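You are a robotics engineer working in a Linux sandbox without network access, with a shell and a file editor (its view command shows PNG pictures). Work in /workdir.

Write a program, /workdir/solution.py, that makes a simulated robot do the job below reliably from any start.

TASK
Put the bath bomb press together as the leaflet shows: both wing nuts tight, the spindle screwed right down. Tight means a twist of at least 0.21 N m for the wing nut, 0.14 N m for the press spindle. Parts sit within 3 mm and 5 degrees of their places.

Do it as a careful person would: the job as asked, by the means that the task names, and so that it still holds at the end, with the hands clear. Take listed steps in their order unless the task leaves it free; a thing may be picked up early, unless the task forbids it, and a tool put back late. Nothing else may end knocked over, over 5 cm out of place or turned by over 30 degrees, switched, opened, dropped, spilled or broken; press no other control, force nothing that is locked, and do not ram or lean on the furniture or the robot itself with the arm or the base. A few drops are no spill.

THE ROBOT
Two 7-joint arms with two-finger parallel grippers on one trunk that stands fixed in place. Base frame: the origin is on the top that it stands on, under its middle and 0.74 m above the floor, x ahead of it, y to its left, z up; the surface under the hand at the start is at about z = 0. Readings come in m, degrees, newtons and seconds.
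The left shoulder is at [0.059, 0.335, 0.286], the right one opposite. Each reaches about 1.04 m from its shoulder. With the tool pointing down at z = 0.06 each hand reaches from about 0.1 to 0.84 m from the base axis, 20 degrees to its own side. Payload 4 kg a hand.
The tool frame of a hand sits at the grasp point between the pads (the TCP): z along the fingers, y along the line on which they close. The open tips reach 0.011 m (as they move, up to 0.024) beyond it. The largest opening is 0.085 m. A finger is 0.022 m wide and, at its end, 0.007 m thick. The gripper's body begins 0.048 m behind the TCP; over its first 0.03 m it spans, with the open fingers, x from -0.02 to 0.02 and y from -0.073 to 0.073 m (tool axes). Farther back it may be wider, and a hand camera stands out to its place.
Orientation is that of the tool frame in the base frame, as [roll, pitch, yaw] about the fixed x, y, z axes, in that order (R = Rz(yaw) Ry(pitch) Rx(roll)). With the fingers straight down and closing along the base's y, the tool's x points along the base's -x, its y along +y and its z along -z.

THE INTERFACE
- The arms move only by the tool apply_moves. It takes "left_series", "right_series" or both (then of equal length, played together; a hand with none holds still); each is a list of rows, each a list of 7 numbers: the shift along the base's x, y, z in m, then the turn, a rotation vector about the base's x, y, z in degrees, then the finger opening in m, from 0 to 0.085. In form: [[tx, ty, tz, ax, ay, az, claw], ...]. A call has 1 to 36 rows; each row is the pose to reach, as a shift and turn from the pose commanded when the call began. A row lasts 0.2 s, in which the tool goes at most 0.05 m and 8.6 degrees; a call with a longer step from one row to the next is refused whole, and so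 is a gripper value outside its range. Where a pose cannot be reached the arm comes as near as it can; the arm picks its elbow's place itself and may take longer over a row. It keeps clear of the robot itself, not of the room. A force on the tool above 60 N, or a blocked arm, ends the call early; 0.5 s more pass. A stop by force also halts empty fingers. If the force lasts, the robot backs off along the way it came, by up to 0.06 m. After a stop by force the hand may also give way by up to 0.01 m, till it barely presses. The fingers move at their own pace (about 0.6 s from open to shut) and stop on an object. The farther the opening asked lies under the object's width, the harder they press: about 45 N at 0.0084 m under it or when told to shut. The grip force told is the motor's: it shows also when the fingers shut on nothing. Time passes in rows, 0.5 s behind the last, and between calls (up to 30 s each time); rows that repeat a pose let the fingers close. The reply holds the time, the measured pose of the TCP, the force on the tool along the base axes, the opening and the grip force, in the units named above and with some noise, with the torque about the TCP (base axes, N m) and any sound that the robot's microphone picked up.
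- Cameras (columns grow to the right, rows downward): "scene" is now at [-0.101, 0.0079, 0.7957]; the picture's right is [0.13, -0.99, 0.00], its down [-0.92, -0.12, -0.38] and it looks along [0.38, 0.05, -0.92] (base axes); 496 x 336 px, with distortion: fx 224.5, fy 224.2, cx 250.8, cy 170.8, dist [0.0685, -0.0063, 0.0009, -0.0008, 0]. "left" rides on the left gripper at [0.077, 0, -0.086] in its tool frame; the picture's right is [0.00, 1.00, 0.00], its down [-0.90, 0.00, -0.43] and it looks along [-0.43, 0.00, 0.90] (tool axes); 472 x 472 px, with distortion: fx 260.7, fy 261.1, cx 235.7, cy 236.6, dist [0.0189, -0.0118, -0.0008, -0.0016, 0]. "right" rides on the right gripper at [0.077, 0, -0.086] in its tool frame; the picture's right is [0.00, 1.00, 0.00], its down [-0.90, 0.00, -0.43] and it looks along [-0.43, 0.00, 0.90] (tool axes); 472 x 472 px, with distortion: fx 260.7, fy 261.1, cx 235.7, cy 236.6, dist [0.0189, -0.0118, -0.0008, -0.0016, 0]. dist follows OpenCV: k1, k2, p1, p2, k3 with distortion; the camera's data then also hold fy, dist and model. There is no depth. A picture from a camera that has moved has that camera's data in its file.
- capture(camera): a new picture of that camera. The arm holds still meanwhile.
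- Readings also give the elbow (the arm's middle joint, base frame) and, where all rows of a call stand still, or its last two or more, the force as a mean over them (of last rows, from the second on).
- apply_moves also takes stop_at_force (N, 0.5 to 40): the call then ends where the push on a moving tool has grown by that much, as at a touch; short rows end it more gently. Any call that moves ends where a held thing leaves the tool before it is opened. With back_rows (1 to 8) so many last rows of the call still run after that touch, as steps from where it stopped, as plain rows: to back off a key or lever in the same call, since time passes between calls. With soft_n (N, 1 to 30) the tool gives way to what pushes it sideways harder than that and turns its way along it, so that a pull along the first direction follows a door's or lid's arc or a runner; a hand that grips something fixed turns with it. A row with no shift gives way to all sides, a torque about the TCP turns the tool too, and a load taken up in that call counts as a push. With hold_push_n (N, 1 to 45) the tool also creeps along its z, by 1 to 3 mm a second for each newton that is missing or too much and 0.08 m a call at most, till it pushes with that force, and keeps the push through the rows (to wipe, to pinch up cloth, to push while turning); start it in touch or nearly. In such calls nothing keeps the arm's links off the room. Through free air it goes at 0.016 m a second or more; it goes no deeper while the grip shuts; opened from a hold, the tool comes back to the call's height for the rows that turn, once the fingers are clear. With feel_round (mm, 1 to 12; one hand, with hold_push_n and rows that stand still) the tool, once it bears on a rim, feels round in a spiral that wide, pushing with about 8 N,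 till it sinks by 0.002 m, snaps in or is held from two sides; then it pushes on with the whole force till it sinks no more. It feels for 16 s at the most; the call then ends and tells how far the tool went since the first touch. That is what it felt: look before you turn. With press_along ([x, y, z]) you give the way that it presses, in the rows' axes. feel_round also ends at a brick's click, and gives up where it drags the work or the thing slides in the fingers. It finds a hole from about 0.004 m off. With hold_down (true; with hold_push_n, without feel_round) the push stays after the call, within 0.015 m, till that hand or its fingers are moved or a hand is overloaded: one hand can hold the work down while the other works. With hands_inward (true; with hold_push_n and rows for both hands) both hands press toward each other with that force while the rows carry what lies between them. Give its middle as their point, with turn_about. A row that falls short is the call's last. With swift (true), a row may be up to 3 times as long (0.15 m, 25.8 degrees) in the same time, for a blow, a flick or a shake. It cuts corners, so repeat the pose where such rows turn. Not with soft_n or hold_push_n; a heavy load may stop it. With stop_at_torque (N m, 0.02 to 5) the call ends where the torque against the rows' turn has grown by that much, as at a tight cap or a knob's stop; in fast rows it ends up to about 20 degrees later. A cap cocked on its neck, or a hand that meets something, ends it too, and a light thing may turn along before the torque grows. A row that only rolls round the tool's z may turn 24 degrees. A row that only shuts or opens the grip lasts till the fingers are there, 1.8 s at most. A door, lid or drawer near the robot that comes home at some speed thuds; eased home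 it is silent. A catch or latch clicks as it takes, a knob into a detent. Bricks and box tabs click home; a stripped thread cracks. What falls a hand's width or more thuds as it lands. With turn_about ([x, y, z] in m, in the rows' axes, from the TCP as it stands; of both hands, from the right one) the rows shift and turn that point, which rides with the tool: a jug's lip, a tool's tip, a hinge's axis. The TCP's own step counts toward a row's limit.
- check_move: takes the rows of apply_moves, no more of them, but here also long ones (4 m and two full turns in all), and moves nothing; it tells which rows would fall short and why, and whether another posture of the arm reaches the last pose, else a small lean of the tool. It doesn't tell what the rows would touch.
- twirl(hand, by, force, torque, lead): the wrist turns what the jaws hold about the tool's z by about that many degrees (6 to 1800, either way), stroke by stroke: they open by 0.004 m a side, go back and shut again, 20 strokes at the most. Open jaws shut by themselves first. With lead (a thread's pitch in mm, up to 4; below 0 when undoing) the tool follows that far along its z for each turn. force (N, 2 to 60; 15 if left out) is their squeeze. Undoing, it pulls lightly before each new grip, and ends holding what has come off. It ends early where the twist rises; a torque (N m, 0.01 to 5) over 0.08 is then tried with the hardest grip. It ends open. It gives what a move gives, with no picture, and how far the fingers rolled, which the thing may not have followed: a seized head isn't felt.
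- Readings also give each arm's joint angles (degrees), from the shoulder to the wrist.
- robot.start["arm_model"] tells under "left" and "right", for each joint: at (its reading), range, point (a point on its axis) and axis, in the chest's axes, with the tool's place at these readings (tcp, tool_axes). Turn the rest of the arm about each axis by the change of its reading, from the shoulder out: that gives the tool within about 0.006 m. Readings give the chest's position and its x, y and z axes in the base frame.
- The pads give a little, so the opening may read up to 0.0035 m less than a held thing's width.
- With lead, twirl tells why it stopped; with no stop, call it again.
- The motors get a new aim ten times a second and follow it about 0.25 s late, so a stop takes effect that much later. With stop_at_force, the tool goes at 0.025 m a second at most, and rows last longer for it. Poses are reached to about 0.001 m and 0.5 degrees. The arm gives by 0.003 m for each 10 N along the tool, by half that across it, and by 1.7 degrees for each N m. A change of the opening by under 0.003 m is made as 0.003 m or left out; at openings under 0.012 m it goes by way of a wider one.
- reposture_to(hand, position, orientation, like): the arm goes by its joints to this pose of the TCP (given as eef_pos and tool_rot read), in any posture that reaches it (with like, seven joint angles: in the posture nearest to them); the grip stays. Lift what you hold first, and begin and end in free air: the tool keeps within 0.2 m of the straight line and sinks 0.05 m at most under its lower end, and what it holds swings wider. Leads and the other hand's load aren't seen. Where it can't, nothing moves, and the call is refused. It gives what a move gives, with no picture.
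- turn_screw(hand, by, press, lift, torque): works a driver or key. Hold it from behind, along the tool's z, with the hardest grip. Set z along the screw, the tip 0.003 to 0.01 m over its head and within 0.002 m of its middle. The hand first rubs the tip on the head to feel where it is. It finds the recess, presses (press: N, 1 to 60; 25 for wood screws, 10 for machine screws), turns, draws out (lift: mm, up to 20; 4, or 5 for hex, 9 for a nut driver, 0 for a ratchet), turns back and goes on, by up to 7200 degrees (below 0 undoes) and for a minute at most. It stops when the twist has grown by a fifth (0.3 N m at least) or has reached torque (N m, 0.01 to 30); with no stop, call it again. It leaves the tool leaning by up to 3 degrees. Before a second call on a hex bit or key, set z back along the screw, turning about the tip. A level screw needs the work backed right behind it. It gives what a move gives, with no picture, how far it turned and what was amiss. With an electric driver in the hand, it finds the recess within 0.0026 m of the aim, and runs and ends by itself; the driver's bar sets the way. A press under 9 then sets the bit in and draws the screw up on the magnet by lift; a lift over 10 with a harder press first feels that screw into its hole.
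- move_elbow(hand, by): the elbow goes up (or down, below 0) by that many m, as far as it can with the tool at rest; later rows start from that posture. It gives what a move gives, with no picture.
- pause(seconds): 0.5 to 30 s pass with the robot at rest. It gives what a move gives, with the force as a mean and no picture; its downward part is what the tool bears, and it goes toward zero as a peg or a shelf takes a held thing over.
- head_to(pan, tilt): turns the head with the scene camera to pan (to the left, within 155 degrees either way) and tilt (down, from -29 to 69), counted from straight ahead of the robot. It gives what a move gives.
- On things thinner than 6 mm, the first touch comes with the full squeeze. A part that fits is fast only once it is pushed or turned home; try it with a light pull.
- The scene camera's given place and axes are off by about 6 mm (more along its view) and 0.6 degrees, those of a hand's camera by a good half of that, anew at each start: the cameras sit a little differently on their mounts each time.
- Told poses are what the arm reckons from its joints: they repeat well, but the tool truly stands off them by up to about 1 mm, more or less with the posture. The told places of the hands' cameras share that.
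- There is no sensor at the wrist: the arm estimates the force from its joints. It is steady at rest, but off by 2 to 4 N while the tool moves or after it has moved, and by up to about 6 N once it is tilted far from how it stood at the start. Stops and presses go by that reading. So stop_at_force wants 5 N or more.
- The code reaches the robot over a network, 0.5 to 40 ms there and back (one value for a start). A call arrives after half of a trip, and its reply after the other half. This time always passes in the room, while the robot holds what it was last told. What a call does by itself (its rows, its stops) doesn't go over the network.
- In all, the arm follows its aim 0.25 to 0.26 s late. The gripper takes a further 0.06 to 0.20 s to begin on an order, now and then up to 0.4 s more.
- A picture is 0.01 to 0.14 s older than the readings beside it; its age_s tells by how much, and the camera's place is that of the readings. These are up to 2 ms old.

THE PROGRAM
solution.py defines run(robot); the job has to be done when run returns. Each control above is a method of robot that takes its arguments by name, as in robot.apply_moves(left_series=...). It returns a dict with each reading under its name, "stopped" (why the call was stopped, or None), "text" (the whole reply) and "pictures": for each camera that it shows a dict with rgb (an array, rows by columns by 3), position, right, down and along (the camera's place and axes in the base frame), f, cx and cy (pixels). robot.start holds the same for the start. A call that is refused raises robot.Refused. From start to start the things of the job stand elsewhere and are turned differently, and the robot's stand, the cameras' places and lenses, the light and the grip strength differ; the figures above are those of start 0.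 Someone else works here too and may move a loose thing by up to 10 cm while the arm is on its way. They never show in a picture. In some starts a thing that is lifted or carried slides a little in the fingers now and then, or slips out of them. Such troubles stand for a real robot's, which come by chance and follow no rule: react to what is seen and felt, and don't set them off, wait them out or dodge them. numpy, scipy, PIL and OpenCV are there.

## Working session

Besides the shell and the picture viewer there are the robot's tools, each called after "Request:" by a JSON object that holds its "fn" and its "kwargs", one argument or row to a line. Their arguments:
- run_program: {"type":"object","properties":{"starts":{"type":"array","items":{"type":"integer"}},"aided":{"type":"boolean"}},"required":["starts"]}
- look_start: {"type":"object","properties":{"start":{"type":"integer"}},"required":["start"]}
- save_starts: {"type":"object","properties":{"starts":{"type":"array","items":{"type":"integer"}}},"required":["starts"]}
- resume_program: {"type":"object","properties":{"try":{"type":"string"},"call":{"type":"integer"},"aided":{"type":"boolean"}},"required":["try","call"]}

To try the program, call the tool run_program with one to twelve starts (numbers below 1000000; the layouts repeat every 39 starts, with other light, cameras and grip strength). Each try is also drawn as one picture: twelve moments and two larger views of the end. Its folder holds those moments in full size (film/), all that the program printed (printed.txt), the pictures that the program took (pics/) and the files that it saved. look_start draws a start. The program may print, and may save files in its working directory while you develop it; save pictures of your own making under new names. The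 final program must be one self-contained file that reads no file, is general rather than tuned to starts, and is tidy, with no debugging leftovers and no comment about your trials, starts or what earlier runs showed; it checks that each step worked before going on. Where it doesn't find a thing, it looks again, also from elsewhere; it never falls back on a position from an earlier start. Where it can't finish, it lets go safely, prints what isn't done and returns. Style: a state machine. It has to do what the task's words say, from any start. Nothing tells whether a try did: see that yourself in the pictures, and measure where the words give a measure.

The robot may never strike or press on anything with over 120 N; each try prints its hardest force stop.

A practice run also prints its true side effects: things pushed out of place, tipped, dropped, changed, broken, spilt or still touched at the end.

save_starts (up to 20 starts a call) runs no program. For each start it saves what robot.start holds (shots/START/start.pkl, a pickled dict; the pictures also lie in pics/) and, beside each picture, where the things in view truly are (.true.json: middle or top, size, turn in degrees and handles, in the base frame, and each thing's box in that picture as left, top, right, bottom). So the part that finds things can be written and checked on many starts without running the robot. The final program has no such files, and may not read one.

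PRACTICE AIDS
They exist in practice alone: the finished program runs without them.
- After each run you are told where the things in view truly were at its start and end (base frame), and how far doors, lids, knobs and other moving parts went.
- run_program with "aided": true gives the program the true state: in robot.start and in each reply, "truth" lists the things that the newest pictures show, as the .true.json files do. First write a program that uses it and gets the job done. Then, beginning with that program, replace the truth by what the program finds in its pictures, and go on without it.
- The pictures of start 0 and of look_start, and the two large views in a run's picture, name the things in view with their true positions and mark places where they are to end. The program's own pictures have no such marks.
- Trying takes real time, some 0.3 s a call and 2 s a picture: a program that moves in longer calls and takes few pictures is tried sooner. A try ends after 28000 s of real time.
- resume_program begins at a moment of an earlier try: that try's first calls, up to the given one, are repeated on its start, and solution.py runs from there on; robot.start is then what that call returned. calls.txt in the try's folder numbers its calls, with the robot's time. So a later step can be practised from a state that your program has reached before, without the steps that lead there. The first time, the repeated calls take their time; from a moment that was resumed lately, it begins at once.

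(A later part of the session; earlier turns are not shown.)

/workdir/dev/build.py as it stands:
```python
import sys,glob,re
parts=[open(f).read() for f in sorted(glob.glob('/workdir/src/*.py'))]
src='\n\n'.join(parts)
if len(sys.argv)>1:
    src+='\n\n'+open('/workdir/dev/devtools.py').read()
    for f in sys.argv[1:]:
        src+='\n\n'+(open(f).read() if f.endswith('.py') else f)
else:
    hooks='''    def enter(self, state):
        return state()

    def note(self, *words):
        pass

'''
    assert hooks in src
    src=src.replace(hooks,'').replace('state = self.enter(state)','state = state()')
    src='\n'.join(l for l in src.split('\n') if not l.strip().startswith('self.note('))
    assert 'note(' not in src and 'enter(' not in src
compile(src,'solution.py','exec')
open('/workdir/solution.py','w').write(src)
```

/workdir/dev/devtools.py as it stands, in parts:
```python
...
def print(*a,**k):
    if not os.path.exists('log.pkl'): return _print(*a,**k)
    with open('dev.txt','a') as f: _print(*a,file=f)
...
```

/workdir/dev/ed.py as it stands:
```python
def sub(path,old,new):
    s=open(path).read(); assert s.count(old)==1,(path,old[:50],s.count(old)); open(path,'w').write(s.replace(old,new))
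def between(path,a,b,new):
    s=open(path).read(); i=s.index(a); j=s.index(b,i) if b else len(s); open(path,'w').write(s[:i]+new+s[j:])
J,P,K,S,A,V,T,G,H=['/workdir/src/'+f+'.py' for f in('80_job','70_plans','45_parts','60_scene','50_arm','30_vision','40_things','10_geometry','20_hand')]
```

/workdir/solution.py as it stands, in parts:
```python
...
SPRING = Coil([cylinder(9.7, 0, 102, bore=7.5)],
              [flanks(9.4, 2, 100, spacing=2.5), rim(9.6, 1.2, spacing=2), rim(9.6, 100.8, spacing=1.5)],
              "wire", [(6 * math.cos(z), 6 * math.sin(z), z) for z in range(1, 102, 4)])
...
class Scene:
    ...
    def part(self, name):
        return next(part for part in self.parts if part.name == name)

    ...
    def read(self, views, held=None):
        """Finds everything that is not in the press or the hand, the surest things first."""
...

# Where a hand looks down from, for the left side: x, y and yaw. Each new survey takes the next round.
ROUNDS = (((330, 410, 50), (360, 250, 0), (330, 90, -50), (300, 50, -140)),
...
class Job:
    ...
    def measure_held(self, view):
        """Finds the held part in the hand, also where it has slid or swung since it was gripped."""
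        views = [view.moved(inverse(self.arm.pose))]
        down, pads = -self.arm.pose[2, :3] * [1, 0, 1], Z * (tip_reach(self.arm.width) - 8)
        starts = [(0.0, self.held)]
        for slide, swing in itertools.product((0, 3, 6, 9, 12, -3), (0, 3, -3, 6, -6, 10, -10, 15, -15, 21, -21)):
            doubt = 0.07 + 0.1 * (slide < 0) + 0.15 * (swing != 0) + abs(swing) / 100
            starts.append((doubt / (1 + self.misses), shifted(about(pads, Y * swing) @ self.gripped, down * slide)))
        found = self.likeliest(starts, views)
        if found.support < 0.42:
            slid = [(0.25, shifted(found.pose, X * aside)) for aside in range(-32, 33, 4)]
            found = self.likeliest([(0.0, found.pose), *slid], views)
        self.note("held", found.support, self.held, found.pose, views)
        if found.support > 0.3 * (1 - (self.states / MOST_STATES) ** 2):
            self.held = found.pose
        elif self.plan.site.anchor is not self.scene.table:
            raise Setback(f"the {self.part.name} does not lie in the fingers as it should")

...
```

```bash
cd /workdir && cat > /tmp/e.py <<'E'
exec(open('/workdir/dev/ed.py').read())
sub(J,"""        starts = [(0.0, self.held)]
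        for slide, swing in itertools.product((0, 3, 6, 9, 12, -3), (0, 3, -3, 6, -6, 10, -10, 15, -15, 21, -21)):
            doubt = 0.07 + 0.1 * (slide < 0) + 0.15 * (swing != 0) + abs(swing) / 100
""","""        starts, wary = [(0.0, self.held)], 3 if self.part.shape is SPRING else 1  # a coil fits at many a slant
        for slide, swing in SLIPS:
            doubt = 0.07 + 0.1 * (slide < 0) + abs(slide) / 100 + wary * (0.15 * (swing != 0) + abs(swing) / 100)
""")
sub(J,"""# Where a hand looks down from""","""# How a part may have slid down in the fingers, and swung between them.
SLIPS = (*itertools.product(range(-3, 13, 3), (0, 3, -3, 6, -6, 10, -10, 15, -15, 21, -21)),
         *itertools.product(range(15, 25, 3), (0,)))

# Where a hand looks down from""")
E
python3 /tmp/e.py && python3 dev/build.py && wc solution.py && awk 'length>120' solution.py | wc -l; grep -il "crack" runs/03*/calls.txt runs/03*/dev.txt runs/02[5-9]*/dev.txt | head; head -5 runs/031_start82/calls.txt | cut -c1-300; python3 -m pyflakes solution.py 2>&1 | head; sed -n 1,330p solution.py
```

```text
  2432  14777 118861 solution.py
0
1 0.8 s apply_moves
2 0.9 s check_move
3 5.0 s apply_moves
4 5.7 s apply_moves
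5 5.9 s check_move
python3.13: No module named pyflakes
"""Assembles the bath bomb press."""

import contextlib
import copy
import functools
import heapq
import itertools
import math
import typing

import cv2
import numpy as np
from scipy.spatial.transform import Rotation


# ---------------------------------------------------------------- geometry
# Lengths are in mm, angles in degrees; a pose is a 4 x 4 matrix.

X, Y, Z = np.eye(3)


def unit(v):
    return v / np.maximum(np.linalg.norm(v, axis=-1, keepdims=True), 1e-9)


def cross(a, b):
    return a[..., (1, 2, 0)] * b[..., (2, 0, 1)] - a[..., (2, 0, 1)] * b[..., (1, 2, 0)]


def turn(vector):
    return cv2.Rodrigues(np.radians(vector))[0]


def turn_of(matrix):
    return Rotation.from_matrix(matrix).as_rotvec(degrees=True)


def pose(place=(0, 0, 0), axes=None):
    result = np.eye(4)
    result[:3, 3] = place
    if axes is not None:
        result[:3, :3] = axes
    return result


def spun(vector):
    return pose(axes=turn(vector))


def inverse(p):
    return pose(-p[:3, :3].T @ p[:3, 3], p[:3, :3].T)


def carry(p, points):
    return np.asarray(points, float) @ p[:3, :3].T + p[:3, 3]


def shifted(p, shift):
    return pose(p[:3, 3] + shift, p[:3, :3])


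def apart(a, b):
    """Distance and angle between two poses."""
    return (np.linalg.norm(a[:3, 3] - b[:3, 3]),
            np.linalg.norm(turn_of(a[:3, :3] @ b[:3, :3].T)))


def between(a, b, share):
    return pose(a[:3, 3] + share * (b[:3, 3] - a[:3, 3]),
                turn(share * turn_of(b[:3, :3] @ a[:3, :3].T)) @ a[:3, :3])


def line(a, b, step, angle=8.0):
    """Poses on the straight way from a (left out) to b."""
    distance, swing = apart(a, b)
    count = max(1, math.ceil(max(distance / step, swing / angle)))
    return [between(a, b, k / count) for k in range(1, count + 1)]


def tilt_of(p):
    return math.degrees(math.acos(np.clip(p[2, 2], -1, 1)))


def yaw_of(p):
    return math.degrees(math.atan2(p[1, 0], p[0, 0]))


def wrap(angle, period=360.0):
    return (angle + period / 2) % period - period / 2


def swing_onto(a, b):
    """The least turn that takes direction a to direction b."""
    axis = cross(a, b)
    if np.linalg.norm(axis) < 1e-9 and a @ b < 0:
        return turn(180 * unit(cross(a, X if abs(a[0]) < 0.9 else Y)))
    return turn(unit(axis) * math.degrees(math.atan2(np.linalg.norm(axis), a @ b)))


def pointing_down(yaw):
    """Tool axes with the fingers straight down and the camera on the side of yaw."""
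    return turn(Z * yaw) @ np.diag([1.0, -1.0, -1.0])


def lean_and_yaw(tool):
    """A tool's axes as a yaw while pointing down, followed by a lean (a rotation vector)."""
    lean = swing_onto(-Z, tool[:3, 2])
    return turn_of(lean), yaw_of(lean.T @ tool[:3, :3])


def about(point, vector):
    """The motion that turns things about a point."""
    return pose(point) @ spun(vector) @ pose(-np.asarray(point))


class Solid:
    """A box, or a cylinder about its z (a tube if it has a bore)."""

    def __init__(self, frame, half, is_round=False, bore=0.0):
        self.frame, self.half = frame, np.asarray(half, float)
        self.is_round, self.bore = is_round, bore

    def at(self, p):
        return Solid(p @ self.frame, self.half, self.is_round, self.bore)

    def bounds(self):
        reach = np.abs(self.frame[:3, :3]) @ self.half
        return [*(self.frame[:3, 3] - reach).tolist(), *(self.frame[:3, 3] + reach).tolist()]

    def local(self, points):
        return (points - self.frame[:3, 3]) @ self.frame[:3, :3]

    def distance(self, points):
        x, y, z = np.abs(self.local(points)).T
        if self.is_round:
            radius = np.hypot(x, y)
            gaps = [radius - self.half[0], self.bore - radius if self.bore else -1e3, z - self.half[2]]
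        else:
            gaps = [x - self.half[0], y - self.half[1], z - self.half[2]]
        outside = np.sqrt(sum(np.maximum(gap, 0) ** 2 for gap in gaps))
        return outside + np.minimum(functools.reduce(np.maximum, gaps), 0)

    def hides(self, points, eye, slack=0.0):
        """Which of the points does the solid, shrunk by slack, hide from the eye?"""
        start = self.local(points)
        way = self.local(eye) - start
        way[np.abs(way) < 1e-9] = 1e-9
        half = np.maximum(self.half - slack, 0.01)
        flat = slice(2, 3) if self.is_round else slice(0, 3)
        ends = np.stack([(sign * half[flat] - start[:, flat]) / way[:, flat] for sign in (-1, 1)])
        enter, leave = np.maximum(ends.min(0).max(1), 0), np.minimum(ends.max(0).min(1), 1)
        if not self.is_round:
            return enter < leave
        a, b = (way[:, :2] ** 2).sum(1), (way[:, :2] * start[:, :2]).sum(1)

        def crossing(radius):
            root = np.sqrt(np.maximum(b * b - a * ((start[:, :2] ** 2).sum(1) - radius ** 2), 0))
            return (-b - root) / a, (-b + root) / a

        first, last = crossing(half[0])
        enter, leave = np.maximum(enter, first), np.minimum(leave, last)
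        if not self.bore:
            return enter < leave
        first, last = crossing(self.bore + slack)
        return (enter < leave) & ((enter < first) | (leave > last))

    def skin(self, spacing):
        """Points all over the surface."""
        def marks(h):
            return np.linspace(-h, h, max(2, math.ceil(2 * h / spacing) + 1))

        if self.is_round:
            radius, height = self.half[0], self.half[2]
            rings = [(radius, z) for z in marks(height)]
            rings += [(r, z) for r in np.arange(radius - spacing, self.bore, -spacing)
                      for z in (-height, height)]
            points = np.concatenate([circle(r, z, max(6, math.ceil(6.3 * r / spacing)))
                                     for r, z in rings])
        else:
            points = np.stack(np.meshgrid(*map(marks, self.half)), -1).reshape(-1, 3)
            points = points[(np.abs(points) >= self.half - 1e-6).any(1)]
        return carry(self.frame, points)


def circle(radius, z, count):
    angles = np.arange(count) * 2 * np.pi / count
    return np.stack([radius * np.cos(angles), radius * np.sin(angles), np.full(count, z)], -1)


def box(xs, ys, zs):
    spans = np.array([xs, ys, zs], float)
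    return Solid(pose(spans.mean(1)), np.abs(spans[:, 1] - spans[:, 0]) / 2)


def cylinder(radius, low, high, x=0.0, y=0.0, bore=0.0):
    return Solid(pose((x, y, (low + high) / 2)), (radius, radius, (high - low) / 2), True, bore)


def rod(a, b, radius):
    return Solid(pose((a + b) / 2, swing_onto(Z, unit(b - a))), (radius, radius, np.linalg.norm(b - a) / 2), True)


def clearance(points, solids, limit=40.0):
    """The least distance from the points to the solids, up to a limit."""
    low, high = points.min(0).tolist(), points.max(0).tolist()
    for solid in solids:
        x0, y0, z0, x1, y1, z1 = solid.bounds
        if max(x0 - high[0], y0 - high[1], z0 - high[2], low[0] - x1, low[1] - y1, low[2] - z1) < limit:
            limit = min(limit, float(solid.distance(points).min()))
    return limit


def height_over(points, floors):
    """How high the lowest of the points stands over the level boxes under it."""
    gaps = [math.inf]
    for floor in floors:
        local = floor.local(points)
        over = (np.abs(local[:, :2]) < floor.half[:2] - 2).all(1) & (local[:, 2] > -floor.half[2] - 2)
        gaps.extend(local[over, 2] - floor.half[2])
    return min(gaps)


# ---------------------------------------------------------------- the robot's shape and reach

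FULL_OPENING = 85.0


def tip_reach(opening):
    """How far the fingertips stand beyond the TCP."""
    return math.sqrt(57.0 ** 2 - (opening / 2 - 6) ** 2) - 32.8


def finger_solids(opening):
    inner, tip = opening / 2, tip_reach(opening)
    spans = [((-11, 11), (inner, inner + 7.5), (tip - 38, tip)),
             ((-9, 9), (inner + 7, inner + 14), (tip - 40, tip - 7)),
             ((-20, 20), (max(inner, 5), inner + 31), (tip - 55, tip - 37)),
             ((-20, 20), (8, 62 + opening / 7), (-92, tip - 52))]
    return [box(xs, side * np.array(ys), zs) for xs, ys, zs in spans for side in (-1, 1)]


BODY_SOLIDS = [box((-20, 20), (-22, 22), (-60, -48)), box((-30, 30), (-43, 43), (-102, -58)),
               cylinder(39, -150, -100), box((62, 99), (-15, 15), (-116, -79)), box((36, 66), (-8, 8), (-124, -100)),
               box((36, 80), (-48, 48), (-162, -133)), box((-59, -36), (-19, 19), (-119, -80)),
               cylinder(46, -350, -150)]


@functools.lru_cache(maxsize=None)
def hand_skin(opening):
    """Groups of points that stand for the hand in the tool frame, each with the mm to add to its gaps.

    The pads, which are placed exactly, get a bonus; the wrist is given by its axis.
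    """
    fingers = finger_solids(opening)
    return ((np.concatenate([s.skin(4.5) for s in fingers[:4]]), 3.1),
            (np.concatenate([s.skin(10) for s in fingers[4:] + BODY_SOLIDS[:2]]), 0.0),
            (np.concatenate([s.skin(12) for s in BODY_SOLIDS[2:-1]] + [circle(46, -150, 20)]), 0.0),
            (np.linspace((0, 0, -175), (0, 0, -325), 8), -46.0))


def hand_gap(tool, opening, solids, limit=25.0):
    """How near the hand comes to the solids, up to a limit."""
    for points, bonus in hand_skin(round(opening)):
        limit = clearance(carry(tool, points), solids, limit - bonus) + bonus
    return limit


def euler_zyz(r):
    """Angles about z, y and z, of the two sets the one whose last is nearer to 0."""
    first, last = math.atan2(r[1, 2], r[0, 2]), math.atan2(r[2, 1], -r[2, 0])
    angles = np.degrees([first, math.acos(np.clip(r[2, 2], -1, 1)), last])
    return angles if abs(angles[2]) <= 90 else wrap(angles * [1, -1, 1] + [180, 0, 180])


class Chain:
    """An arm's kinematics: three joints at the shoulder, an elbow, three at the wrist."""

    def __init__(self, model, chest):
        self.points, self.axes = [], []
        moved = chest
        for point, axis, angle in zip(model["point"], model["axis"], model["at"]):
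            point, axis = 1000 * np.array(point), unit(np.array(axis))
            self.points.append(carry(moved, point))
            self.axes.append(moved[:3, :3] @ axis)
            moved = moved @ pose(point) @ spun(-angle * axis) @ pose(-point)
        self.stretched = moved @ pose(1000 * np.array(model["tcp"]), np.array(model["tool_axes"]).T)
        self.limits = np.array(model["range"], float)
        self.signs = np.sign(np.sum(self.axes, axis=1))
        self.shoulder = np.array([*self.points[0][:2], self.points[1][2]])
        self.upper = self.points[3][2] - self.points[1][2]
        self.fore = self.points[5][2] - self.points[3][2]
        self.hand = self.stretched[2, 3] - self.points[5][2]

    def tool(self, joints):
        moves = [about(point, axis * angle) for point, axis, angle in zip(self.points, self.axes, joints)]
        return functools.reduce(np.matmul, [*moves, self.stretched])

    def solve(self, tool):
        """Joint angles and the forearm's ends, with the elbow at its top; None if out of reach."""
        wrist = tool[:3, 3] - self.hand * tool[:3, 2]
        span = np.linalg.norm(wrist - self.shoulder)
        along = (wrist - self.shoulder) / span
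        foot = (self.upper ** 2 - self.fore ** 2 + span ** 2) / (2 * span)
        if foot >= self.upper:
            return None
        elbow = self.shoulder + along * foot + unit(Z - along * along[2]) * math.sqrt(self.upper ** 2 - foot ** 2)
        upper, fore = unit(elbow - self.shoulder), unit(wrist - elbow)
        hinge = unit(cross(upper, fore))
        at_shoulder = np.stack([cross(hinge, upper), hinge, upper], 1)
        at_elbow = np.stack([cross(hinge, fore), hinge, fore], 1)
        at_wrist = at_elbow.T @ tool[:3, :3] @ self.stretched[:3, :3].T
        bend = math.degrees(math.acos(np.clip(upper @ fore, -1, 1)))
        joints = np.r_[euler_zyz(at_shoulder), bend, -euler_zyz(at_wrist.T)[::-1]]
        return joints * self.signs, elbow, wrist

    def slack(self, joints):
        """Degrees left to the nearest end of a joint's range, to a straight elbow or to a wrist that flips over."""
        room = np.minimum(joints - self.limits[:, 0], self.limits[:, 1] - joints)
        return min(*room[:6], room[6] / 2, joints[3] - 20, 135 - abs(joints[4]), joints[5] - 8)


# ---------------------------------------------------------------- pictures and model fitting

def ramp(value, low, high):
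    return np.clip((value - low) / (high - low), 0, 1)


def sample(image, pixels):
    """The image's values at the pixels, between pixel centres too."""
```

Request:
{"fn": "run_program", "kwargs": {
  "starts": [95,98,99,101,102,103,104,105,106,107,111,116]
}}

```text
start 95: the program ran to its end; ended at 1255 s after 724 calls; force stops 0; side effects: none; picture: runs/032_start95/film.png
truly, at the start (base frame, m): press base middle [0.24, 0.194, 0.085], turned 84.0 degrees; riser ring middle [0.241, 0.366, 0.015], turned -82.0 degrees; mould sleeve middle [0.355, 0.409, 0.039], turned -87.0 degrees; upper die middle [0.198, 0.452, 0.032], turned 159.0 degrees; press platen middle [0.214, -0.09, 0.024], turned -115.0 degrees; cross bar middle [0.273, -0.117, 0.029], turned -115.0 degrees; return spring middle [0.322, 0.458, 0.059], turned -82.0 degrees; return spring middle [0.311, 0.532, 0.059], turned -82.0 degrees; press spindle middle [0.409, -0.167, 0.021], turned 114.0 degrees; wing nut middle [0.381, -0.031, 0.007], turned -53.0 degrees; wing nut middle [0.374, -0.077, 0.015], turned -142.0 degrees; leaflet middle [0.549, 0.264, 0.133], turned -89.0 degrees; bar and nut board middle [0.268, -0.115, 0.021], turned -115.0 degrees; die and spring board middle [0.277, 0.452, 0.018], turned -82.0 degrees
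truly, at the end (base frame, m): press base middle [0.239, 0.194, 0.085], turned 84.0 degrees; riser ring middle [0.239, 0.193, 0.023], turned 175.0 degrees; mould sleeve middle [0.24, 0.193, 0.061], turned -130.0 degrees; upper die middle [0.24, 0.193, 0.092], turned 19.0 degrees; press platen middle [0.24, 0.195, 0.122], turned -96.0 degrees; cross bar middle [0.239, 0.194, 0.151], turned -96.0 degrees; return spring middle [0.246, 0.263, 0.067], turned -125.0 degrees; return spring middle [0.233, 0.125, 0.067], turned -80.0 degrees; press spindle middle [0.239, 0.194, 0.165], turned -95.0 degrees; wing nut middle [0.232, 0.124, 0.166], turned 138.0 degrees; wing nut middle [0.246, 0.263, 0.166], turned 145.0 degrees; die and spring board middle [0.277, 0.452, 0.018], turned -82.0 degrees; leaflet middle [0.549, 0.264, 0.133], turned -89.0 degrees

start 98: the program ran to its end; ended at 1524 s after 873 calls; force stops 0; side effects: none; picture: runs/032_start98/film.png
truly, at the start (base frame, m): press base middle [0.208, 0.008, 0.085], turned -25.0 degrees; riser ring middle [0.205, 0.169, 0.015], turned -146.0 degrees; lower die middle [0.199, 0.364, 0.027], turned 56.0 degrees; mould sleeve middle [0.321, 0.183, 0.039], turned 78.0 degrees; upper die middle [0.385, 0.303, 0.028], turned 37.0 degrees; press platen middle [0.189, -0.266, 0.024], turned -91.0 degrees; cross bar middle [0.254, -0.267, 0.029], turned -91.0 degrees; return spring middle [0.322, 0.288, 0.059], turned -90.0 degrees; return spring middle [0.322, 0.363, 0.059], turned -90.0 degrees; press spindle middle [0.424, -0.314, 0.021], turned -40.0 degrees; wing nut middle [0.351, -0.1, 0.007], turned 126.0 degrees; wing nut middle [0.351, -0.251, 0.007], turned 69.0 degrees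; leaflet middle [0.579, -0.013, 0.133], turned -91.0 degrees; bar and nut board middle [0.249, -0.267, 0.021], turned -91.0 degrees; die and spring board middle [0.277, 0.288, 0.018], turned -90.0 degrees
truly, at the end (base frame, m): press base middle [0.208, 0.008, 0.085], turned -25.0 degrees; riser ring middle [0.208, 0.008, 0.023], turned 176.0 degrees; mould sleeve middle [0.207, 0.008, 0.061], turned -3.0 degrees; upper die middle [0.207, 0.008, 0.092], turned 73.0 degrees; press platen middle [0.209, 0.008, 0.122], turned -25.0 degrees; cross bar middle [0.209, 0.008, 0.151], turned -25.0 degrees; return spring middle [0.144, 0.037, 0.067], turned -94.0 degrees; press spindle middle [0.209, 0.008, 0.165], turned -175.0 degrees; wing nut middle [0.271, -0.021, 0.166], turned -172.0 degrees; wing nut middle [0.144, 0.037, 0.166], turned 162.0 degrees; die and spring board middle [0.277, 0.288, 0.018], turned -90.0 degrees; bar and nut board middle [0.249, -0.267, 0.021], turned -91.0 degrees

start 99: the program ran to its end; ended at 1245 s after 709 calls; force stops 0; side effects: none; picture: runs/032_start99/film.png
truly, at the start (base frame, m): press base middle [0.374, -0.032, 0.085], turned 6.0 degrees; riser ring middle [0.392, 0.191, 0.015], turned 22.0 degrees; lower die middle [0.445, 0.354, 0.024], turned 20.0 degrees; mould sleeve middle [0.32, 0.262, 0.039], turned 30.0 degrees; upper die middle [0.312, 0.363, 0.032], turned 95.0 degrees; press platen middle [0.257, -0.282, 0.024], turned -81.0 degrees; cross bar middle [0.321, -0.271, 0.029], turned -81.0 degrees; return spring middle [0.404, 0.281, 0.059], turned -75.0 degrees; return spring middle [0.385, 0.353, 0.059], turned -75.0 degrees; press spindle middle [0.473, -0.367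, 0.021], turned -29.0 degrees; wing nut middle [0.355, -0.135, 0.007], turned 113.0 degrees; wing nut middle [0.375, -0.242, 0.017], turned -81.0 degrees; leaflet middle [0.61, -0.046, 0.133], turned -86.0 degrees; bar and nut board middle [0.316, -0.272, 0.021], turned -81.0 degrees; die and spring board middle [0.361, 0.269, 0.018], turned -75.0 degrees
truly, at the end (base frame, m): press base middle [0.375, -0.032, 0.085], turned 6.0 degrees; riser ring middle [0.375, -0.031, 0.023], turned 37.0 degrees; mould sleeve middle [0.374, -0.032, 0.061], turned 23.0 degrees; upper die middle [0.375, -0.032, 0.092], turned 110.0 degrees; press platen middle [0.375, -0.032, 0.122], turned 6.0 degrees; cross bar middle [0.375, -0.032, 0.151], turned 6.0 degrees; return spring middle [0.444, -0.025, 0.067], turned -100.0 degrees; return spring middle [0.305, -0.038, 0.067], turned -79.0 degrees; press spindle middle [0.375, -0.032, 0.165], turned 170.0 degrees; wing nut middle [0.444, -0.025, 0.166], turned -162.0 degrees; wing nut middle [0.305, -0.039, 0.166], turned 133.0 degrees; bar and nut board middle [0.318, -0.256, 0.021], turned -76.0 degrees; die and spring board middle [0.367, 0.257, 0.018], turned -79.0 degrees

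start 101: the program ran to its end; ended at 1233 s after 688 calls; force stops 0; side effects: none; picture: runs/032_start101/film.png
truly, at the start (base frame, m): press base middle [0.254, 0.022, 0.085], turned 98.0 degrees; riser ring middle [0.198, 0.242, 0.015], turned 166.0 degrees; lower die middle [0.218, 0.404, 0.027], turned 119.0 degrees; mould sleeve middle [0.285, 0.22, 0.039], turned 24.0 degrees; upper die middle [0.288, 0.387, 0.032], turned -9.0 degrees; press platen middle [0.24, -0.242, 0.024], turned -93.0 degrees; cross bar middle [0.305, -0.246, 0.029], turned -93.0 degrees; return spring middle [0.34, 0.312, 0.059], turned -98.0 degrees; return spring middle [0.351, 0.387, 0.059], turned -98.0 degrees; press spindle middle [0.392, -0.325, 0.018], turned 139.0 degrees; wing nut middle [0.367, -0.164, 0.017], turned -93.0 degrees; wing nut middle [0.391, -0.221, 0.015], turned -173.0 degrees; leaflet middle [0.571, 0.037, 0.133], turned -93.0 degrees; bar and nut board middle [0.3, -0.245, 0.021], turned -93.0 degrees; die and spring board middle [0.296, 0.319, 0.018], turned -98.0 degrees
truly, at the end (base frame, m): press base middle [0.254, 0.022, 0.085], turned 98.0 degrees; riser ring middle [0.254, 0.022, 0.023], turned 176.0 degrees; mould sleeve middle [0.254, 0.023, 0.061], turned -8.0 degrees; upper die middle [0.254, 0.022, 0.092], turned 70.0 degrees; press platen middle [0.254, 0.023, 0.122], turned -82.0 degrees; cross bar middle [0.253, 0.023, 0.151], turned 98.0 degrees; return spring middle [0.244, 0.092, 0.067], turned -94.0 degrees; return spring middle [0.263, -0.047, 0.067], turned -114.0 degrees; press spindle middle [0.253, 0.023, 0.165], turned 113.0 degrees; wing nut middle [0.263, -0.047, 0.166], turned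 -99.0 degrees; wing nut middle [0.244, 0.092, 0.166], turned 23.0 degrees; die and spring board middle [0.296, 0.319, 0.018], turned -98.0 degrees; bar and nut board middle [0.299, -0.245, 0.021], turned -93.0 degrees

start 102: the program ran to its end; ended at 1398 s after 814 calls; force stops 0; side effects: none; picture: runs/032_start102/film.png
truly, at the start (base frame, m): press base middle [0.264, -0.014, 0.085], turned 159.0 degrees; riser ring middle [0.251, 0.233, 0.015], turned 40.0 degrees; lower die middle [0.282, 0.347, 0.027], turned -22.0 degrees; mould sleeve middle [0.421, 0.357, 0.035], turned -8.0 degrees; upper die middle [0.428, 0.117, 0.028], turned 29.0 degrees; press platen middle [0.314, -0.297, 0.024], turned -76.0 degrees; cross bar middle [0.377, -0.28, 0.029], turned -76.0 degrees; return spring middle [0.371, 0.249, 0.059], turned -81.0 degrees; return spring middle [0.359, 0.323, 0.059], turned -81.0 degrees; press spindle middle [0.487, -0.338, 0.021], turned 170.0 degrees; wing nut middle [0.421, -0.158, 0.015], turned 170.0 degrees; wing nut middle [0.416, -0.257, 0.014], turned -91.0 degrees; leaflet middle [0.613, -0.058, 0.133], turned -92.0 degrees; bar and nut board middle [0.372, -0.282, 0.021], turned -76.0 degrees; die and spring board middle [0.326, 0.242, 0.018], turned -81.0 degrees
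truly, at the end (base frame, m): press base middle [0.265, -0.014, 0.085], turned 158.0 degrees; riser ring middle [0.264, -0.014, 0.023], turned 50.0 degrees; mould sleeve middle [0.264, -0.014, 0.061], turned 20.0 degrees; upper die middle [0.265, -0.014, 0.092], turned -14.0 degrees; press platen middle [0.265, -0.014, 0.122], turned -22.0 degrees; cross bar middle [0.265, -0.014, 0.151], turned -21.0 degrees; return spring middle [0.2, 0.012, 0.067], turned -69.0 degrees; return spring middle [0.33, -0.04, 0.067], turned -76.0 degrees; press spindle middle [0.265, -0.014, 0.165], turned -126.0 degrees; wing nut middle [0.2, 0.012, 0.166], turned -6.0 degrees; wing nut middle [0.33, -0.039, 0.166], turned -28.0 degrees; bar and nut board middle [0.372, -0.282, 0.021], turned -76.0 degrees; die and spring board middle [0.326, 0.242, 0.018], turned -81.0 degrees

start 103: the program ran to its end; ended at 1636 s after 933 calls; force stops 0; side effects: none; picture: runs/032_start103/film.png
truly, at the start (base frame, m): press base middle [0.221, 0.023, 0.085], turned -101.0 degrees; riser ring middle [0.199, 0.203, 0.015], turned 172.0 degrees; lower die middle [0.38, 0.41, 0.023], turned 156.0 degrees; mould sleeve middle [0.195, 0.311, 0.036], turned -36.0 degrees; upper die middle [0.228, 0.394, 0.032], turned -7.0 degrees; press platen middle [0.212, -0.245, 0.024], turned -92.0 degrees; cross bar middle [0.277, -0.247, 0.029], turned -92.0 degrees; return spring middle [0.342, 0.276, 0.059], turned -99.0 degrees; return spring middle [0.354, 0.35, 0.059], turned -99.0 degrees; press spindle middle [0.385, -0.319, 0.015], turned -153.0 degrees; wing nut middle [0.368, -0.036, 0.007], turned -59.0 degrees; wing nut middle [0.331, -0.2, 0.015], turned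 -152.0 degrees; leaflet middle [0.563, -0.004, 0.133], turned -88.0 degrees; bar and nut board middle [0.272, -0.247, 0.021], turned -92.0 degrees; die and spring board middle [0.298, 0.283, 0.018], turned -99.0 degrees
truly, at the end (base frame, m): press base middle [0.221, 0.024, 0.085], turned -101.0 degrees; riser ring middle [0.221, 0.023, 0.023], turned -168.0 degrees; mould sleeve middle [0.22, 0.023, 0.061], turned 34.0 degrees; upper die middle [0.22, 0.024, 0.092], turned 16.0 degrees; press platen middle [0.221, 0.023, 0.122], turned -101.0 degrees; cross bar middle [0.221, 0.024, 0.151], turned -101.0 degrees; return spring middle [0.234, 0.092, 0.067], turned -102.0 degrees; return spring middle [0.208, -0.045, 0.067], turned -44.0 degrees; press spindle middle [0.221, 0.024, 0.165], turned -116.0 degrees; wing nut middle [0.207, -0.045, 0.166], turned 169.0 degrees; wing nut middle [0.234, 0.092, 0.166], turned 154.0 degrees; die and spring board middle [0.298, 0.283, 0.018], turned -99.0 degrees; bar and nut board middle [0.272, -0.248, 0.021], turned -92.0 degrees

start 104: the program ran to its end; ended at 1261 s after 701 calls; force stops 0; side effects: none; picture: runs/032_start104/film.png
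truly, at the start (base frame, m): press base middle [0.256, 0.029, 0.085], turned 127.0 degrees; riser ring middle [0.328, 0.28, 0.012], turned -109.0 degrees; lower die middle [0.324, 0.376, 0.024], turned 10.0 degrees; mould sleeve middle [0.183, 0.328, 0.039], turned 71.0 degrees; upper die middle [0.202, 0.415, 0.032], turned -11.0 degrees; press platen middle [0.212, -0.254, 0.024], turned -80.0 degrees; cross bar middle [0.276, -0.243, 0.029], turned -80.0 degrees; return spring middle [0.266, 0.296, 0.059], turned -90.0 degrees; return spring middle [0.266, 0.371, 0.059], turned -90.0 degrees; press spindle middle [0.369, -0.388, 0.015], turned 157.0 degrees; wing nut middle [0.33, -0.195, 0.015], turned -26.0 degrees; wing nut middle [0.368, -0.24, 0.007], turned -155.0 degrees; leaflet middle [0.518, 0.127, 0.133], turned -90.0 degrees; bar and nut board middle [0.271, -0.244, 0.021], turned -80.0 degrees; die and spring board middle [0.221, 0.296, 0.018], turned -90.0 degrees
truly, at the end (base frame, m): press base middle [0.256, 0.029, 0.085], turned 127.0 degrees; mould sleeve middle [0.255, 0.029, 0.061], turned 71.0 degrees; upper die middle [0.256, 0.029, 0.092], turned -6.0 degrees; press platen middle [0.257, 0.029, 0.122], turned -53.0 degrees; cross bar middle [0.257, 0.029, 0.151], turned -53.0 degrees; return spring middle [0.214, 0.085, 0.067], turned -98.0 degrees; return spring middle [0.299, -0.026, 0.067], turned -82.0 degrees; press spindle middle [0.257, 0.029, 0.165], turned -93.0 degrees; wing nut middle [0.298, -0.027, 0.166], turned -43.0 degrees; wing nut middle [0.214, 0.085, 0.166], turned -75.0 degrees; die and spring board middle [0.221, 0.296, 0.018], turned -90.0 degrees; bar and nut board middle [0.271, -0.244, 0.021], turned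 -80.0 degrees

start 105: the program ran to its end; ended at 1236 s after 708 calls; force stops 0; side effects: none; picture: runs/032_start105/film.png
truly, at the start (base frame, m): press base middle [0.33, 0.182, 0.085], turned -136.0 degrees; riser ring middle [0.287, 0.354, 0.015], turned 9.0 degrees; lower die middle [0.304, 0.564, 0.025], turned -177.0 degrees; mould sleeve middle [0.408, 0.357, 0.039], turned -43.0 degrees; upper die middle [0.294, 0.438, 0.032], turned 64.0 degrees; press platen middle [0.193, -0.078, 0.024], turned -122.0 degrees; cross bar middle [0.248, -0.113, 0.029], turned -122.0 degrees; return spring middle [0.428, 0.428, 0.059], turned -97.0 degrees; return spring middle [0.437, 0.502, 0.059], turned -97.0 degrees; press spindle middle [0.44, -0.092, 0.021], turned -98.0 degrees; wing nut middle [0.35, -0.085, 0.014], turned 61.0 degrees; wing nut middle [0.283, -0.158, 0.015], turned -32.0 degrees; leaflet middle [0.608, 0.161, 0.133], turned -91.0 degrees; die and spring board middle [0.383, 0.433, 0.018], turned -97.0 degrees; bar and nut board middle [0.244, -0.11, 0.021], turned -122.0 degrees
truly, at the end (base frame, m): press base middle [0.33, 0.182, 0.085], turned -136.0 degrees; riser ring middle [0.33, 0.182, 0.023], turned 83.0 degrees; mould sleeve middle [0.331, 0.183, 0.061], turned -77.0 degrees; upper die middle [0.331, 0.182, 0.092], turned 65.0 degrees; press platen middle [0.33, 0.183, 0.122], turned -136.0 degrees; cross bar middle [0.331, 0.182, 0.151], turned -136.0 degrees; return spring middle [0.28, 0.134, 0.067], turned -110.0 degrees; return spring middle [0.38, 0.231, 0.067], turned -81.0 degrees; press spindle middle [0.331, 0.182, 0.165], turned -150.0 degrees; wing nut middle [0.28, 0.133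, 0.166], turned 159.0 degrees; wing nut middle [0.38, 0.231, 0.166], turned -169.0 degrees; die and spring board middle [0.383, 0.433, 0.018], turned -97.0 degrees

start 106: the program ran to its end; ended at 1345 s after 774 calls; force stops 0; side effects: none; picture: runs/032_start106/film.png
truly, at the start (base frame, m): press base middle [0.363, -0.015, 0.085], turned 33.0 degrees; riser ring middle [0.345, 0.17, 0.015], turned -90.0 degrees; lower die middle [0.369, 0.32, 0.027], turned -96.0 degrees; mould sleeve middle [0.438, 0.171, 0.039], turned -90.0 degrees; upper die middle [0.29, 0.328, 0.029], turned -172.0 degrees; press platen middle [0.263, -0.275, 0.024], turned -126.0 degrees; cross bar middle [0.316, -0.313, 0.029], turned -126.0 degrees; return spring middle [0.437, 0.251, 0.059], turned -90.0 degrees; return spring middle [0.436, 0.326, 0.059], turned -90.0 degrees; press spindle middle [0.325, -0.4, 0.047], turned -126.0 degrees; wing nut middle [0.391, -0.145, 0.007], turned 1.0 degrees; wing nut middle [0.387, -0.325, 0.015], turned -88.0 degrees; leaflet middle [0.617, 0.031, 0.133], turned -92.0 degrees; bar and nut board middle [0.312, -0.311, 0.021], turned -126.0 degrees; die and spring board middle [0.392, 0.251, 0.018], turned -90.0 degrees
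truly, at the end (base frame, m): press base middle [0.363, -0.015, 0.085], turned 33.0 degrees; riser ring middle [0.363, -0.015, 0.023], turned -127.0 degrees; mould sleeve middle [0.362, -0.015, 0.061], turned -145.0 degrees; upper die middle [0.363, -0.015, 0.092], turned 172.0 degrees; press platen middle [0.363, -0.015, 0.122], turned -147.0 degrees; cross bar middle [0.363, -0.015, 0.151], turned 33.0 degrees; return spring middle [0.305, -0.053, 0.067], turned -114.0 degrees; return spring middle [0.421, 0.023, 0.067], turned -78.0 degrees; press spindle middle [0.363, -0.015, 0.165], turned 108.0 degrees; wing nut middle [0.304, -0.053, 0.166], turned -104.0 degrees; wing nut middle [0.421, 0.023, 0.166], turned -121.0 degrees; bar and nut board middle [0.312, -0.311, 0.021], turned -126.0 degrees; die and spring board middle [0.392, 0.25, 0.018], turned -90.0 degrees

start 107: the program ran to its end; ended at 1290 s after 772 calls; force stops 0; side effects: none; picture: runs/032_start107/film.png
truly, at the start (base frame, m): press base middle [0.266, 0.178, 0.085], turned 21.0 degrees; riser ring middle [0.215, 0.343, 0.015], turned 32.0 degrees; mould sleeve middle [0.332, 0.321, 0.035], turned 84.0 degrees; press platen middle [0.141, -0.061, 0.024], turned -101.0 degrees; cross bar middle [0.205, -0.073, 0.029], turned -101.0 degrees; return spring middle [0.287, 0.443, 0.059], turned -92.0 degrees; return spring middle [0.289, 0.518, 0.059], turned -92.0 degrees; press spindle middle [0.301, -0.208, 0.015], turned -148.0 degrees; wing nut middle [0.29, -0.063, 0.014], turned -54.0 degrees; leaflet middle [0.523, 0.091, 0.133], turned -91.0 degrees; die and spring board middle [0.242, 0.444, 0.018], turned -92.0 degrees; bar and nut board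 middle [0.2, -0.072, 0.021], turned -101.0 degrees
truly, at the end (base frame, m): press base middle [0.266, 0.178, 0.085], turned 21.0 degrees; riser ring middle [0.266, 0.178, 0.023], turned 67.0 degrees; mould sleeve middle [0.266, 0.179, 0.061], turned 72.0 degrees; upper die middle [0.267, 0.179, 0.092], turned 29.0 degrees; press platen middle [0.266, 0.178, 0.122], turned -159.0 degrees; cross bar middle [0.266, 0.178, 0.151], turned -158.0 degrees; return spring middle [0.332, 0.204, 0.067], turned -101.0 degrees; return spring middle [0.2, 0.153, 0.067], turned -141.0 degrees; press spindle middle [0.266, 0.178, 0.165], turned 21.0 degrees; wing nut middle [0.201, 0.153, 0.166], turned -90.0 degrees; wing nut middle [0.331, 0.204, 0.166], turned -49.0 degrees; die and spring board middle [0.242, 0.444, 0.018], turned -92.0 degrees

start 111: the program ran to its end; ended at 1343 s after 795 calls; force stops 0; side effects: none; picture: runs/032_start111/film.png
truly, at the start (base frame, m): press base middle [0.278, -0.006, 0.085], turned 170.0 degrees; riser ring middle [0.238, 0.166, 0.014], turned 135.0 degrees; lower die middle [0.372, 0.34, 0.024], turned 127.0 degrees; mould sleeve middle [0.345, 0.222, 0.039], turned 77.0 degrees; upper die middle [0.192, 0.249, 0.032], turned 112.0 degrees; press platen middle [0.179, -0.22, 0.024], turned -94.0 degrees; cross bar middle [0.244, -0.224, 0.029], turned -94.0 degrees; return spring middle [0.315, 0.297, 0.059], turned -84.0 degrees; return spring middle [0.308, 0.372, 0.059], turned -84.0 degrees; press spindle middle [0.325, -0.361, 0.015], turned -85.0 degrees; wing nut middle [0.338, -0.127, 0.009], turned -96.0 degrees; wing nut middle [0.338, -0.201, 0.007], turned -46.0 degrees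; leaflet middle [0.527, -0.042, 0.133], turned -99.0 degrees; bar and nut board middle [0.239, -0.224, 0.021], turned -94.0 degrees
truly, at the end (base frame, m): press base middle [0.278, -0.006, 0.085], turned 170.0 degrees; mould sleeve middle [0.278, -0.005, 0.061], turned 107.0 degrees; press platen middle [0.278, -0.005, 0.122], turned -10.0 degrees; cross bar middle [0.279, -0.005, 0.151], turned -10.0 degrees; return spring middle [0.209, 0.006, 0.067], turned -137.0 degrees; press spindle middle [0.279, -0.005, 0.165], turned 169.0 degrees; wing nut middle [0.347, -0.018, 0.166], turned 12.0 degrees; wing nut middle [0.21, 0.007, 0.166], turned -49.0 degrees; die and spring board middle [0.27, 0.293, 0.018], turned -84.0 degrees

start 116: the program ran to its end; ended at 1294 s after 724 calls; force stops 0; side effects: none; picture: runs/032_start116/film.png
truly, at the start (base frame, m): press base middle [0.245, 0.07, 0.085], turned -95.0 degrees; riser ring middle [0.25, 0.266, 0.015], turned -100.0 degrees; lower die middle [0.265, 0.443, 0.027], turned 46.0 degrees; mould sleeve middle [0.369, 0.246, 0.039], turned -63.0 degrees; upper die middle [0.299, 0.346, 0.032], turned 169.0 degrees; press platen middle [0.169, -0.205, 0.024], turned -83.0 degrees; cross bar middle [0.233, -0.198, 0.029], turned -83.0 degrees; return spring middle [0.356, 0.329, 0.059], turned -100.0 degrees; return spring middle [0.369, 0.403, 0.059], turned -100.0 degrees; press spindle middle [0.425, -0.264, 0.021], turned 75.0 degrees; wing nut middle [0.259, -0.104, 0.015], turned 89.0 degrees; wing nut middle [0.312, -0.219, 0.015], turned 159.0 degrees; leaflet middle [0.575, 0.102, 0.133], turned -80.0 degrees; die and spring board middle [0.312, 0.336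, 0.018], turned -100.0 degrees; bar and nut board middle [0.228, -0.198, 0.021], turned -83.0 degrees
truly, at the end (base frame, m): press base middle [0.245, 0.07, 0.085], turned -95.0 degrees; riser ring middle [0.245, 0.07, 0.023], turned -50.0 degrees; mould sleeve middle [0.245, 0.069, 0.061], turned -88.0 degrees; upper die middle [0.245, 0.07, 0.092], turned 114.0 degrees; press platen middle [0.245, 0.069, 0.122], turned -95.0 degrees; cross bar middle [0.245, 0.069, 0.151], turned -95.0 degrees; return spring middle [0.24, 0.0, 0.067], turned -95.0 degrees; return spring middle [0.251, 0.14, 0.067], turned -99.0 degrees; press spindle middle [0.245, 0.069, 0.165], turned -170.0 degrees; wing nut middle [0.239, 0.0, 0.166], turned -43.0 degrees; wing nut middle [0.25, 0.14, 0.166], turned -158.0 degrees; die and spring board middle [0.312, 0.336, 0.018], turned -100.0 degrees
```

```bash
cd /workdir; cp solution.py dev/solution_032.py; cp -r src dev/src_032; wc -c runs/032_*/printed.txt | head -14; ls runs/032_start99 runs/032_start99/film; ls runs/032_start99/pics | wc -l; cat runs/032_start99/printed.txt | head; awk '{print $4}' runs/032_*/calls.txt | sort | uniq -c
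```

```text
0 runs/032_start101/printed.txt
0 runs/032_start102/printed.txt
0 runs/032_start103/printed.txt
0 runs/032_start104/printed.txt
0 runs/032_start105/printed.txt
0 runs/032_start106/printed.txt
0 runs/032_start107/printed.txt
0 runs/032_start111/printed.txt
0 runs/032_start116/printed.txt
0 runs/032_start95/printed.txt
0 runs/032_start98/printed.txt
0 runs/032_start99/printed.txt
0 total
runs/032_start99:
calls.txt
film
film.png
pics
printed.txt
solution.py

runs/032_start99/film:
00_0s.png
01_42s.png
02_105s.png
03_153s.png
04_214s.png
05_303s.png
06_377s.png
07_539s.png
08_751s.png
09_927s.png
10_1089s.png
11_1245s.png
212
   5986 apply_moves
   1401 capture
   1625 check_move
    198 move_elbow
      5 reposture_to
```

View /workdir/runs/032_start99/film.png

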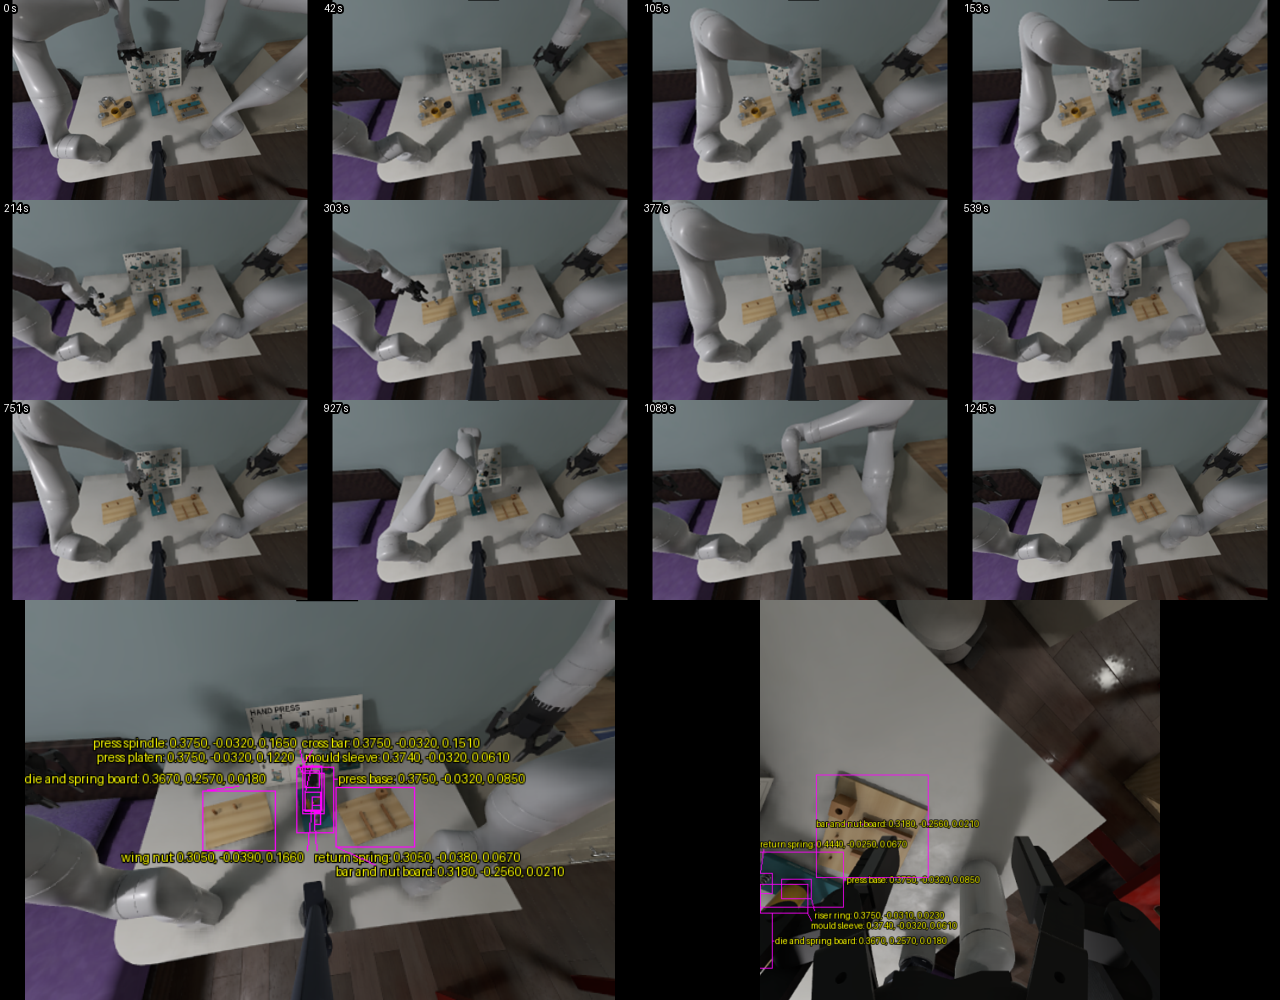

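```bash
cd /workdir && python3 - <<'E'
from PIL import Image
import glob
fs=sorted(glob.glob('runs/032_start99/film/*.png'))
im=[Image.open(f).convert('RGB') for f in fs]; print(im[0].size)
W,H=im[0].size
box=(int(W*.25),int(H*.42),int(W*.72),int(H*.68))
c=[i.crop(box) for i in im]; c=[i.resize((620,int(620*i.height/i.width)),Image.LANCZOS) for i in c]
out=Image.new('RGB',(620*2,c[0].height*6))
for k,i in enumerate(c): out.paste(i,((k//6)*620,(k%6)*i.height))
out.save('/tmp/m.jpg',quality=88)
E
```

```text
(640, 400)
```

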